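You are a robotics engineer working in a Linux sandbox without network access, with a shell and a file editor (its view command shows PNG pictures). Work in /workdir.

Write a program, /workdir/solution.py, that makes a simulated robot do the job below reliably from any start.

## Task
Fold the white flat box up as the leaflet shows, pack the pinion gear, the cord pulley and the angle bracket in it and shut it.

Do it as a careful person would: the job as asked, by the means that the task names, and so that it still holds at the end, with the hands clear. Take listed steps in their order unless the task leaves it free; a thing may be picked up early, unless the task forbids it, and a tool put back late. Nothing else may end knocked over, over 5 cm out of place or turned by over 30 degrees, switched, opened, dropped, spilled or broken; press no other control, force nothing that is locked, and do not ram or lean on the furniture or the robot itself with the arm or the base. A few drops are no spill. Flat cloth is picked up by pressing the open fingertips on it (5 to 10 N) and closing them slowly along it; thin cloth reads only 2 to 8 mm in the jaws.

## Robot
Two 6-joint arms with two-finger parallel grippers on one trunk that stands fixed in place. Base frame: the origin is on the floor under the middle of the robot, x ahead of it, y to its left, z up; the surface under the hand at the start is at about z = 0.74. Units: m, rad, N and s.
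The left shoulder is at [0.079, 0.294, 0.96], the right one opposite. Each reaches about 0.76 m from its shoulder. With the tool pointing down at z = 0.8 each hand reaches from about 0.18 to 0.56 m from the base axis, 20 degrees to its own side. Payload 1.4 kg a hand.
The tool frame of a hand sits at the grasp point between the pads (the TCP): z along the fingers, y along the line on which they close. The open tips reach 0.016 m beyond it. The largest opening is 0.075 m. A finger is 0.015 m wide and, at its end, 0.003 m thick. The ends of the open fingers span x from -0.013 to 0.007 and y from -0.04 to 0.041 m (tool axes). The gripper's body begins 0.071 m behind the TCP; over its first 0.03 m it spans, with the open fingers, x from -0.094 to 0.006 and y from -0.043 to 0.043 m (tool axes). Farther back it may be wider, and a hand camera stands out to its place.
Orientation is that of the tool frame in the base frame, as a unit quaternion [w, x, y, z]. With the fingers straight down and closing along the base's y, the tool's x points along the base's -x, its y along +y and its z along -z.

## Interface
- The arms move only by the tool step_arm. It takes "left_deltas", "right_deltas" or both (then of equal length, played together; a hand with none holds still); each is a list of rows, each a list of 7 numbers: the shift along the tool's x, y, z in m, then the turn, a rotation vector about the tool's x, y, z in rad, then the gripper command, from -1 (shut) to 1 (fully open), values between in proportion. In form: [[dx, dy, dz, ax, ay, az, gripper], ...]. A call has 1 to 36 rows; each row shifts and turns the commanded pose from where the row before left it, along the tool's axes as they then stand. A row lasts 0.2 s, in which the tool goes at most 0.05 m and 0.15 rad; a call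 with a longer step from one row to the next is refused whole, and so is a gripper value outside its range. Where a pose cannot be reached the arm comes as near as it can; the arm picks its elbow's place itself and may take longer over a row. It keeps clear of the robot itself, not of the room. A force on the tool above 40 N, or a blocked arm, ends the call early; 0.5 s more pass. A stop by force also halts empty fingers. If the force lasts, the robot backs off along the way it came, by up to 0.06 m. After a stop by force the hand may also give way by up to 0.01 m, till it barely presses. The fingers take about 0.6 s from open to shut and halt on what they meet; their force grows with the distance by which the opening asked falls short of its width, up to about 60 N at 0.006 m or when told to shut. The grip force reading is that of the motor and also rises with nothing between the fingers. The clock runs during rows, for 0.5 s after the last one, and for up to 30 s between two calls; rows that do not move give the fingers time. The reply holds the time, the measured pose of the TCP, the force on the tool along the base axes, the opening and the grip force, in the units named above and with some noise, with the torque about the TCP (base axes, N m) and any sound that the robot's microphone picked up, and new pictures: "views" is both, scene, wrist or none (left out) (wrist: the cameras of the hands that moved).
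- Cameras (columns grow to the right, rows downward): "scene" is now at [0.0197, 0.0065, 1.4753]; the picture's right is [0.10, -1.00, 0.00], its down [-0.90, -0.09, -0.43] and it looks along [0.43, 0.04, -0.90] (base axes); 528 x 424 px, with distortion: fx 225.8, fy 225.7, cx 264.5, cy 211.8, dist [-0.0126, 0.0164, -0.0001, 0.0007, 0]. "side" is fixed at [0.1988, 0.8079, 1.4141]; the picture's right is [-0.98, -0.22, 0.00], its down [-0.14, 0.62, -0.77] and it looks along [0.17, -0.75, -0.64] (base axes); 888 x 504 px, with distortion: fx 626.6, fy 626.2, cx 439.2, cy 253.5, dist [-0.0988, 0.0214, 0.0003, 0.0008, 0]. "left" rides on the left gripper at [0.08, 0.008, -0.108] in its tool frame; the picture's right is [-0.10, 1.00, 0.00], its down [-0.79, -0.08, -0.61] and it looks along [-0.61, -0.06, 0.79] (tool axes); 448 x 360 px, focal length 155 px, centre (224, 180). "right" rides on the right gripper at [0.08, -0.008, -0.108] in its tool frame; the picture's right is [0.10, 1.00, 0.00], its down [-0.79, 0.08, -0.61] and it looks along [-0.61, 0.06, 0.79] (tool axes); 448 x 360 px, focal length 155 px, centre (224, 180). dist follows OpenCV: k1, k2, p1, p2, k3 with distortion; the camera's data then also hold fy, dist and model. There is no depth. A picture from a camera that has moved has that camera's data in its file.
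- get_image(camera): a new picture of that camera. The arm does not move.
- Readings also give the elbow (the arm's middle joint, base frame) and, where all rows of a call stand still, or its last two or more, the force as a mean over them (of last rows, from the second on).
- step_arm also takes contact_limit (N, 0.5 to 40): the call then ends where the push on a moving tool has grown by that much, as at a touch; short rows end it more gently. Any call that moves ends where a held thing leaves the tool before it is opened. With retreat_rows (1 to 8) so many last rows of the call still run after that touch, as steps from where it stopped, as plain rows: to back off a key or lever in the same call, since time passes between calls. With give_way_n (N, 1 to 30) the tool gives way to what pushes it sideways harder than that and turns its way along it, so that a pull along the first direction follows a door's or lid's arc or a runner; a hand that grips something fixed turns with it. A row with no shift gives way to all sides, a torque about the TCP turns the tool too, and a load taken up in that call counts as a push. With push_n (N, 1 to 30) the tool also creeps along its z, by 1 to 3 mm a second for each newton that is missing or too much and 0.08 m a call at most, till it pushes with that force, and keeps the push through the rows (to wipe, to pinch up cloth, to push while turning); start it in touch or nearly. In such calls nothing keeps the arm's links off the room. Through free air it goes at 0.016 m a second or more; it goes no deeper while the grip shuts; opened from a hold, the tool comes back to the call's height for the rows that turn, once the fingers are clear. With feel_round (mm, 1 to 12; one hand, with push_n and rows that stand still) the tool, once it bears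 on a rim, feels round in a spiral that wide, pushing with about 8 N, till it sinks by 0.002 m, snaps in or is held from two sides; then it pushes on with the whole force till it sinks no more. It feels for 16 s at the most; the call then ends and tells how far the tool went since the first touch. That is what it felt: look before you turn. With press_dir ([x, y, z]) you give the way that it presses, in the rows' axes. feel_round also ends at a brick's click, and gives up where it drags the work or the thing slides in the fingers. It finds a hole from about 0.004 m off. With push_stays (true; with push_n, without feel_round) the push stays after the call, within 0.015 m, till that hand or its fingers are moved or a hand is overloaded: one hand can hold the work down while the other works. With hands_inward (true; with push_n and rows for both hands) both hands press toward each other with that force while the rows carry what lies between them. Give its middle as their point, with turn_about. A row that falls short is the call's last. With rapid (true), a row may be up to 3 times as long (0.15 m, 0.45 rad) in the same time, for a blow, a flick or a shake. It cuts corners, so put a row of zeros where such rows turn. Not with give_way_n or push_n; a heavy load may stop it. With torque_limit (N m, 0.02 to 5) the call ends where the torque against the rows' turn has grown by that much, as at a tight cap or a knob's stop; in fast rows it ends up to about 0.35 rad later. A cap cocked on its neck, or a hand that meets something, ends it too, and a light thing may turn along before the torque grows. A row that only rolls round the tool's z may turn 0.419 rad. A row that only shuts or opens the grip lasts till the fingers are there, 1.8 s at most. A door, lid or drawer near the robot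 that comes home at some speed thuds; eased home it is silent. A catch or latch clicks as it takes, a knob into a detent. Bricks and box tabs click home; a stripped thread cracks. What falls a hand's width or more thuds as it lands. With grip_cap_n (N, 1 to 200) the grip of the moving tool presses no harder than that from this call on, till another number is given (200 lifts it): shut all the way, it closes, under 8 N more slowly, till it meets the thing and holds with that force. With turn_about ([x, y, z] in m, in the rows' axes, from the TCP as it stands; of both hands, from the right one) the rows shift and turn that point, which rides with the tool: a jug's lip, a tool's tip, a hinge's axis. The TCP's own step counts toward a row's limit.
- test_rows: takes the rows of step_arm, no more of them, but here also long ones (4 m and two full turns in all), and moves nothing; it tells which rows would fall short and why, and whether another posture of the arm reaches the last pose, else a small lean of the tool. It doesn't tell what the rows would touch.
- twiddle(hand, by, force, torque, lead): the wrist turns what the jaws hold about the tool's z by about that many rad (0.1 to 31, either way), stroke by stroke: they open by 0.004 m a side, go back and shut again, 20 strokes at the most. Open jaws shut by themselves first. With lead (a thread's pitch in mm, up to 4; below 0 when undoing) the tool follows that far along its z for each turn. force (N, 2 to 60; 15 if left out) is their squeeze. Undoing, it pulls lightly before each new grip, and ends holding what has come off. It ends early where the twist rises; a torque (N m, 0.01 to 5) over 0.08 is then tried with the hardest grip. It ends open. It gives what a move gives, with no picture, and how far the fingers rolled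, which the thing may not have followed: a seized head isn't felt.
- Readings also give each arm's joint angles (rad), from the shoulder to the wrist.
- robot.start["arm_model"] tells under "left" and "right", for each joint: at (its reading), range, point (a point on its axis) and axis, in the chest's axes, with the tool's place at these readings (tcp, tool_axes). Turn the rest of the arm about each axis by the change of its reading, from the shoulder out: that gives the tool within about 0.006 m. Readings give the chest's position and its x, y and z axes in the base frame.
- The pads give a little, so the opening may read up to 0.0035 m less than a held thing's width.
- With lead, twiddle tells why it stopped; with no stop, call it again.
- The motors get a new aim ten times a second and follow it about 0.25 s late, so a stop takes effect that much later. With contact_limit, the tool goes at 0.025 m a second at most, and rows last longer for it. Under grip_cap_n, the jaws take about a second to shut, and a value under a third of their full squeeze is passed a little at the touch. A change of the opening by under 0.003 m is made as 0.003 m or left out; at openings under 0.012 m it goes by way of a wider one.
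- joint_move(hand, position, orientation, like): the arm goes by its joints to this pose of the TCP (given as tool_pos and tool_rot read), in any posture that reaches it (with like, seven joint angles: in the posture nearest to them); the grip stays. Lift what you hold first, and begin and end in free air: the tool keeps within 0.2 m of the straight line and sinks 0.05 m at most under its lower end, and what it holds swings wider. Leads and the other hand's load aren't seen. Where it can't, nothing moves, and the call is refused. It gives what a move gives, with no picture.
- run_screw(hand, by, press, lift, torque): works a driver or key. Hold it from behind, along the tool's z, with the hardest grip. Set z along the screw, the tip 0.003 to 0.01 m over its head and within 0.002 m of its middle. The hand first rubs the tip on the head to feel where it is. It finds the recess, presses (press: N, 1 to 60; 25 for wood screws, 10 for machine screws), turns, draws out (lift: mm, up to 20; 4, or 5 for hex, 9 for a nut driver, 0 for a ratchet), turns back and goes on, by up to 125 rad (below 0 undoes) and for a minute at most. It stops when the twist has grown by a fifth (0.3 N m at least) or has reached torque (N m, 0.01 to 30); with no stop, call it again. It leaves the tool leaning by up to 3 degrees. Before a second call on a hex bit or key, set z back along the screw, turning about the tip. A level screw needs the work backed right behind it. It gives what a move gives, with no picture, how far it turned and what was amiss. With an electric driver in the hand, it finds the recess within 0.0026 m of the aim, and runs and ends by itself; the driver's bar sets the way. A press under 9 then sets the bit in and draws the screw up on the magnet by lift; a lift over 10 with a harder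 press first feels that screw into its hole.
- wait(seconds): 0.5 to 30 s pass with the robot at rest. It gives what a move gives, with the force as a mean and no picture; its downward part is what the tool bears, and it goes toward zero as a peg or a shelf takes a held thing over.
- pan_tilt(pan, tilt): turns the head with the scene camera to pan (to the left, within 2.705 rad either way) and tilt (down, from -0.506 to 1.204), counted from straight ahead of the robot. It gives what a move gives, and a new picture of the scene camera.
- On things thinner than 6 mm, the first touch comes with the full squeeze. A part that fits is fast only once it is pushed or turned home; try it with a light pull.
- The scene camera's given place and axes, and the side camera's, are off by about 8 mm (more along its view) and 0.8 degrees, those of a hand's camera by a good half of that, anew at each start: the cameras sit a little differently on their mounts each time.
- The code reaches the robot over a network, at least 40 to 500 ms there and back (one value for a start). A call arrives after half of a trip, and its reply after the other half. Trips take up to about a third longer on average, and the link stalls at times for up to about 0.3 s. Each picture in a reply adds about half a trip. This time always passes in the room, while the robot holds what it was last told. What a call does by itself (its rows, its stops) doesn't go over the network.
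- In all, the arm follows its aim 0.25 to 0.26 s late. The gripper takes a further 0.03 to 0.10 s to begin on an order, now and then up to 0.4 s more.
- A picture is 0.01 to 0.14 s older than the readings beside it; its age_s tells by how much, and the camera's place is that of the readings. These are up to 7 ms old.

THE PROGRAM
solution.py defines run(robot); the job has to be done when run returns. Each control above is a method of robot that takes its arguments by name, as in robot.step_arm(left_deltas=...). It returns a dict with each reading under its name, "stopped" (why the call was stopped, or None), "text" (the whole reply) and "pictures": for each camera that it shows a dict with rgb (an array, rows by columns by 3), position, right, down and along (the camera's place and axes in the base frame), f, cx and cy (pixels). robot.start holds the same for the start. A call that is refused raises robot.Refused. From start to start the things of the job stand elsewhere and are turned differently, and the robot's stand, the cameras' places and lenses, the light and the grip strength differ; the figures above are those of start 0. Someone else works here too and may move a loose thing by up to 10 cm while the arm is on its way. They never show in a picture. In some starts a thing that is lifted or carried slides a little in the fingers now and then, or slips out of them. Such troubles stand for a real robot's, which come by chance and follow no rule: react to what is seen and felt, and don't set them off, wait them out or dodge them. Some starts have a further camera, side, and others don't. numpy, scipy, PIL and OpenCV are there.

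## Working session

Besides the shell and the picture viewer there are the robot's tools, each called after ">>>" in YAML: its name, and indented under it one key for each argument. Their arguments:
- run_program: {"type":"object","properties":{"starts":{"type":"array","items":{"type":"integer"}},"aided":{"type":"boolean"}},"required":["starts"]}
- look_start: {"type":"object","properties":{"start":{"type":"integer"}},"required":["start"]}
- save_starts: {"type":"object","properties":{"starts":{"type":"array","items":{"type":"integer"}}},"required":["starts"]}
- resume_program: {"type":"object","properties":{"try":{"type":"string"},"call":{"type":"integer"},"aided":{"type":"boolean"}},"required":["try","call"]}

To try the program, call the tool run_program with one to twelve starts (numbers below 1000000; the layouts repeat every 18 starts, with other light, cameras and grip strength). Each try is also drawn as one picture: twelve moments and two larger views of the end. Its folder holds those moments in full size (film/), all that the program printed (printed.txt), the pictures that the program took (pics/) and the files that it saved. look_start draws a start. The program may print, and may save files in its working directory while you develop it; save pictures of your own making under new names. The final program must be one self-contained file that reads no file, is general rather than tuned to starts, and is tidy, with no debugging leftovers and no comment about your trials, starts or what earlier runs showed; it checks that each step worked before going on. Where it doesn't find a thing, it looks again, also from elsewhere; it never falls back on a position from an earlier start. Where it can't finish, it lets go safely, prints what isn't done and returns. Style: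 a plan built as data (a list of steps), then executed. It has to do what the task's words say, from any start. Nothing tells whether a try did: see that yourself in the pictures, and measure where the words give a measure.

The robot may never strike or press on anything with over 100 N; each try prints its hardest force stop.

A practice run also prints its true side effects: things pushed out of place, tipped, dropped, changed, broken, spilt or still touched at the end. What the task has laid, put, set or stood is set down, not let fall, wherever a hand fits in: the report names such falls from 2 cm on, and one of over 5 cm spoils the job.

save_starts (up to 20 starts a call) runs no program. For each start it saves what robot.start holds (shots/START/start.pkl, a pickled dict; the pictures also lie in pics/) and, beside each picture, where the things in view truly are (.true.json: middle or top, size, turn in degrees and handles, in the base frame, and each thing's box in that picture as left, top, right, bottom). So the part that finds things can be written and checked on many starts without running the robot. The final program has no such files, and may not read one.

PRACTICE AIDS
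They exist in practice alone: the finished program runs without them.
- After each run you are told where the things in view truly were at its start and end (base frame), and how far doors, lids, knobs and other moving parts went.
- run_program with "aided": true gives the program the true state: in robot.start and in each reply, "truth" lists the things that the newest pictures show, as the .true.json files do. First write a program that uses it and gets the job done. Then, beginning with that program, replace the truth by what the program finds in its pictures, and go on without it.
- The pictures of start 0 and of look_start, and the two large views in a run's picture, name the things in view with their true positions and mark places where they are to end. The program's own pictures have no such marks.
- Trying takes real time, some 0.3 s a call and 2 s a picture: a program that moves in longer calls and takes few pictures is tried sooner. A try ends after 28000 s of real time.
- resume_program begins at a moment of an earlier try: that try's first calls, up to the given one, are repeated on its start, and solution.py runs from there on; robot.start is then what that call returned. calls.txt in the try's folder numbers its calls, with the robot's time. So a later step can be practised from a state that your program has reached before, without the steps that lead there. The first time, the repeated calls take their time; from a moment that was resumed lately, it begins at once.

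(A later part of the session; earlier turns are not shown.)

View /workdir/tmp/a.png

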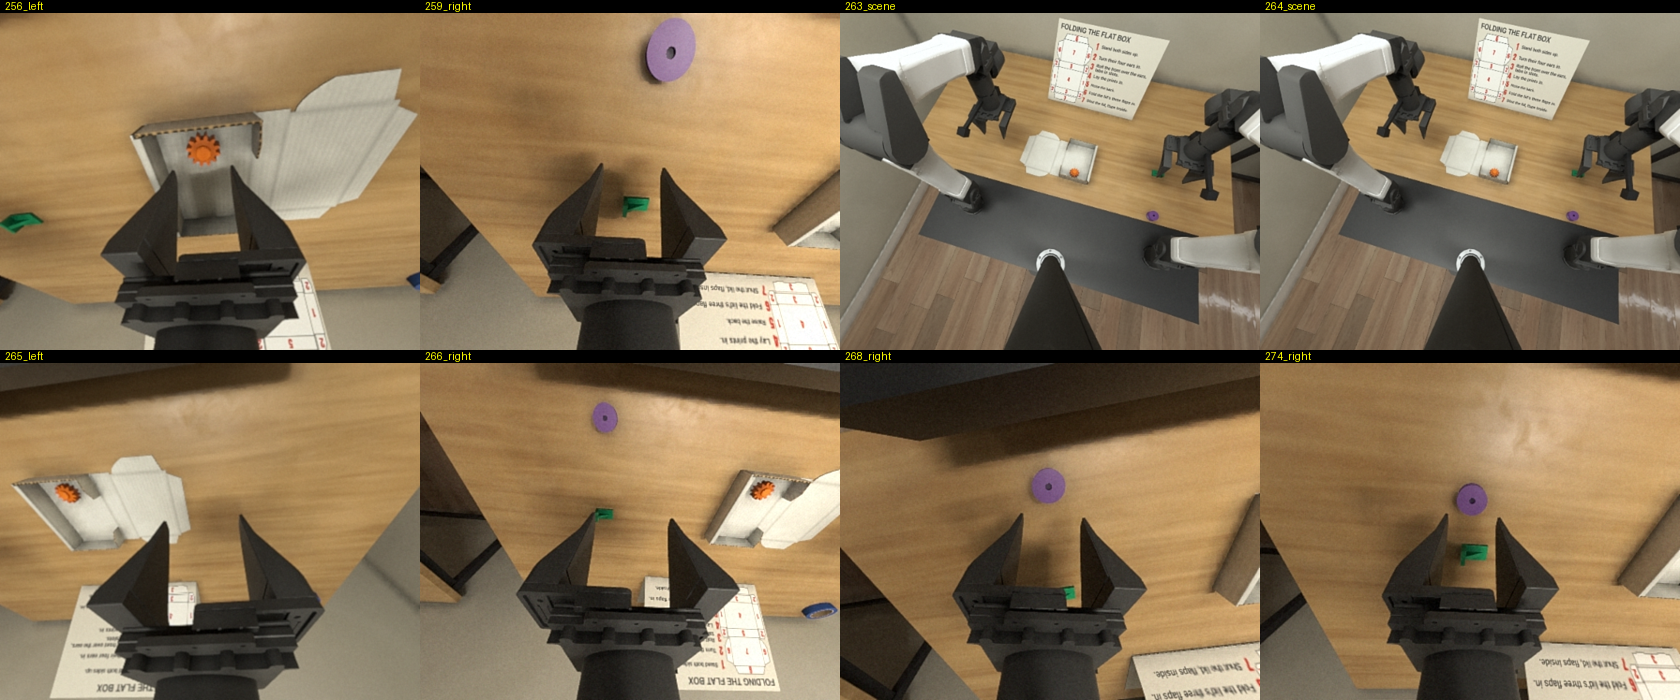

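```bash
cd /workdir; ls -d runs/062*; cat runs/062*/printed.txt | tail -12 | cut -c1-250; tail -2 runs/062*/calls.txt; tail -3 runs/062*/solution.py | cut -c1-200; cmp solution.py runs/081_start212/solution.py && echo final-unchanged
```

```text
runs/062_start6
tilt 20 [182, 170, 158, 154, 142]
pitch 20 [170, 158, 150, 142]
tilt 46 [198, 182, 174, 166, 154]
pitch 46 [186, 178, 170, 166]
tilt 90 [206, 194, 182, 170, 162]
pitch 90 [206, 206, 206, 206]
z [(0.845, 186), (0.85, 186), (0.855, 186)]
z0 [(0.725, 254), (0.73, 254), (0.735, 250), (0.74, 166)]
34 3.4 s test_rows
35 3.4 s test_rows
        print('pitch',face,[probe(about_z(SQUARE+face)@upright(0,0,p),-.146,.745,.045) for p in (12,24,33,40)])
    print('z',[(z,probe(about_z(SQUARE+90)@upright(),-.146,z,.05)) for z in (.845,.85,.855)])
    print('z0',[(z,probe(about_z(SQUARE)@upright(),-.146,z,.05)) for z in (.725,.73,.735,.74)])
final-unchanged
```

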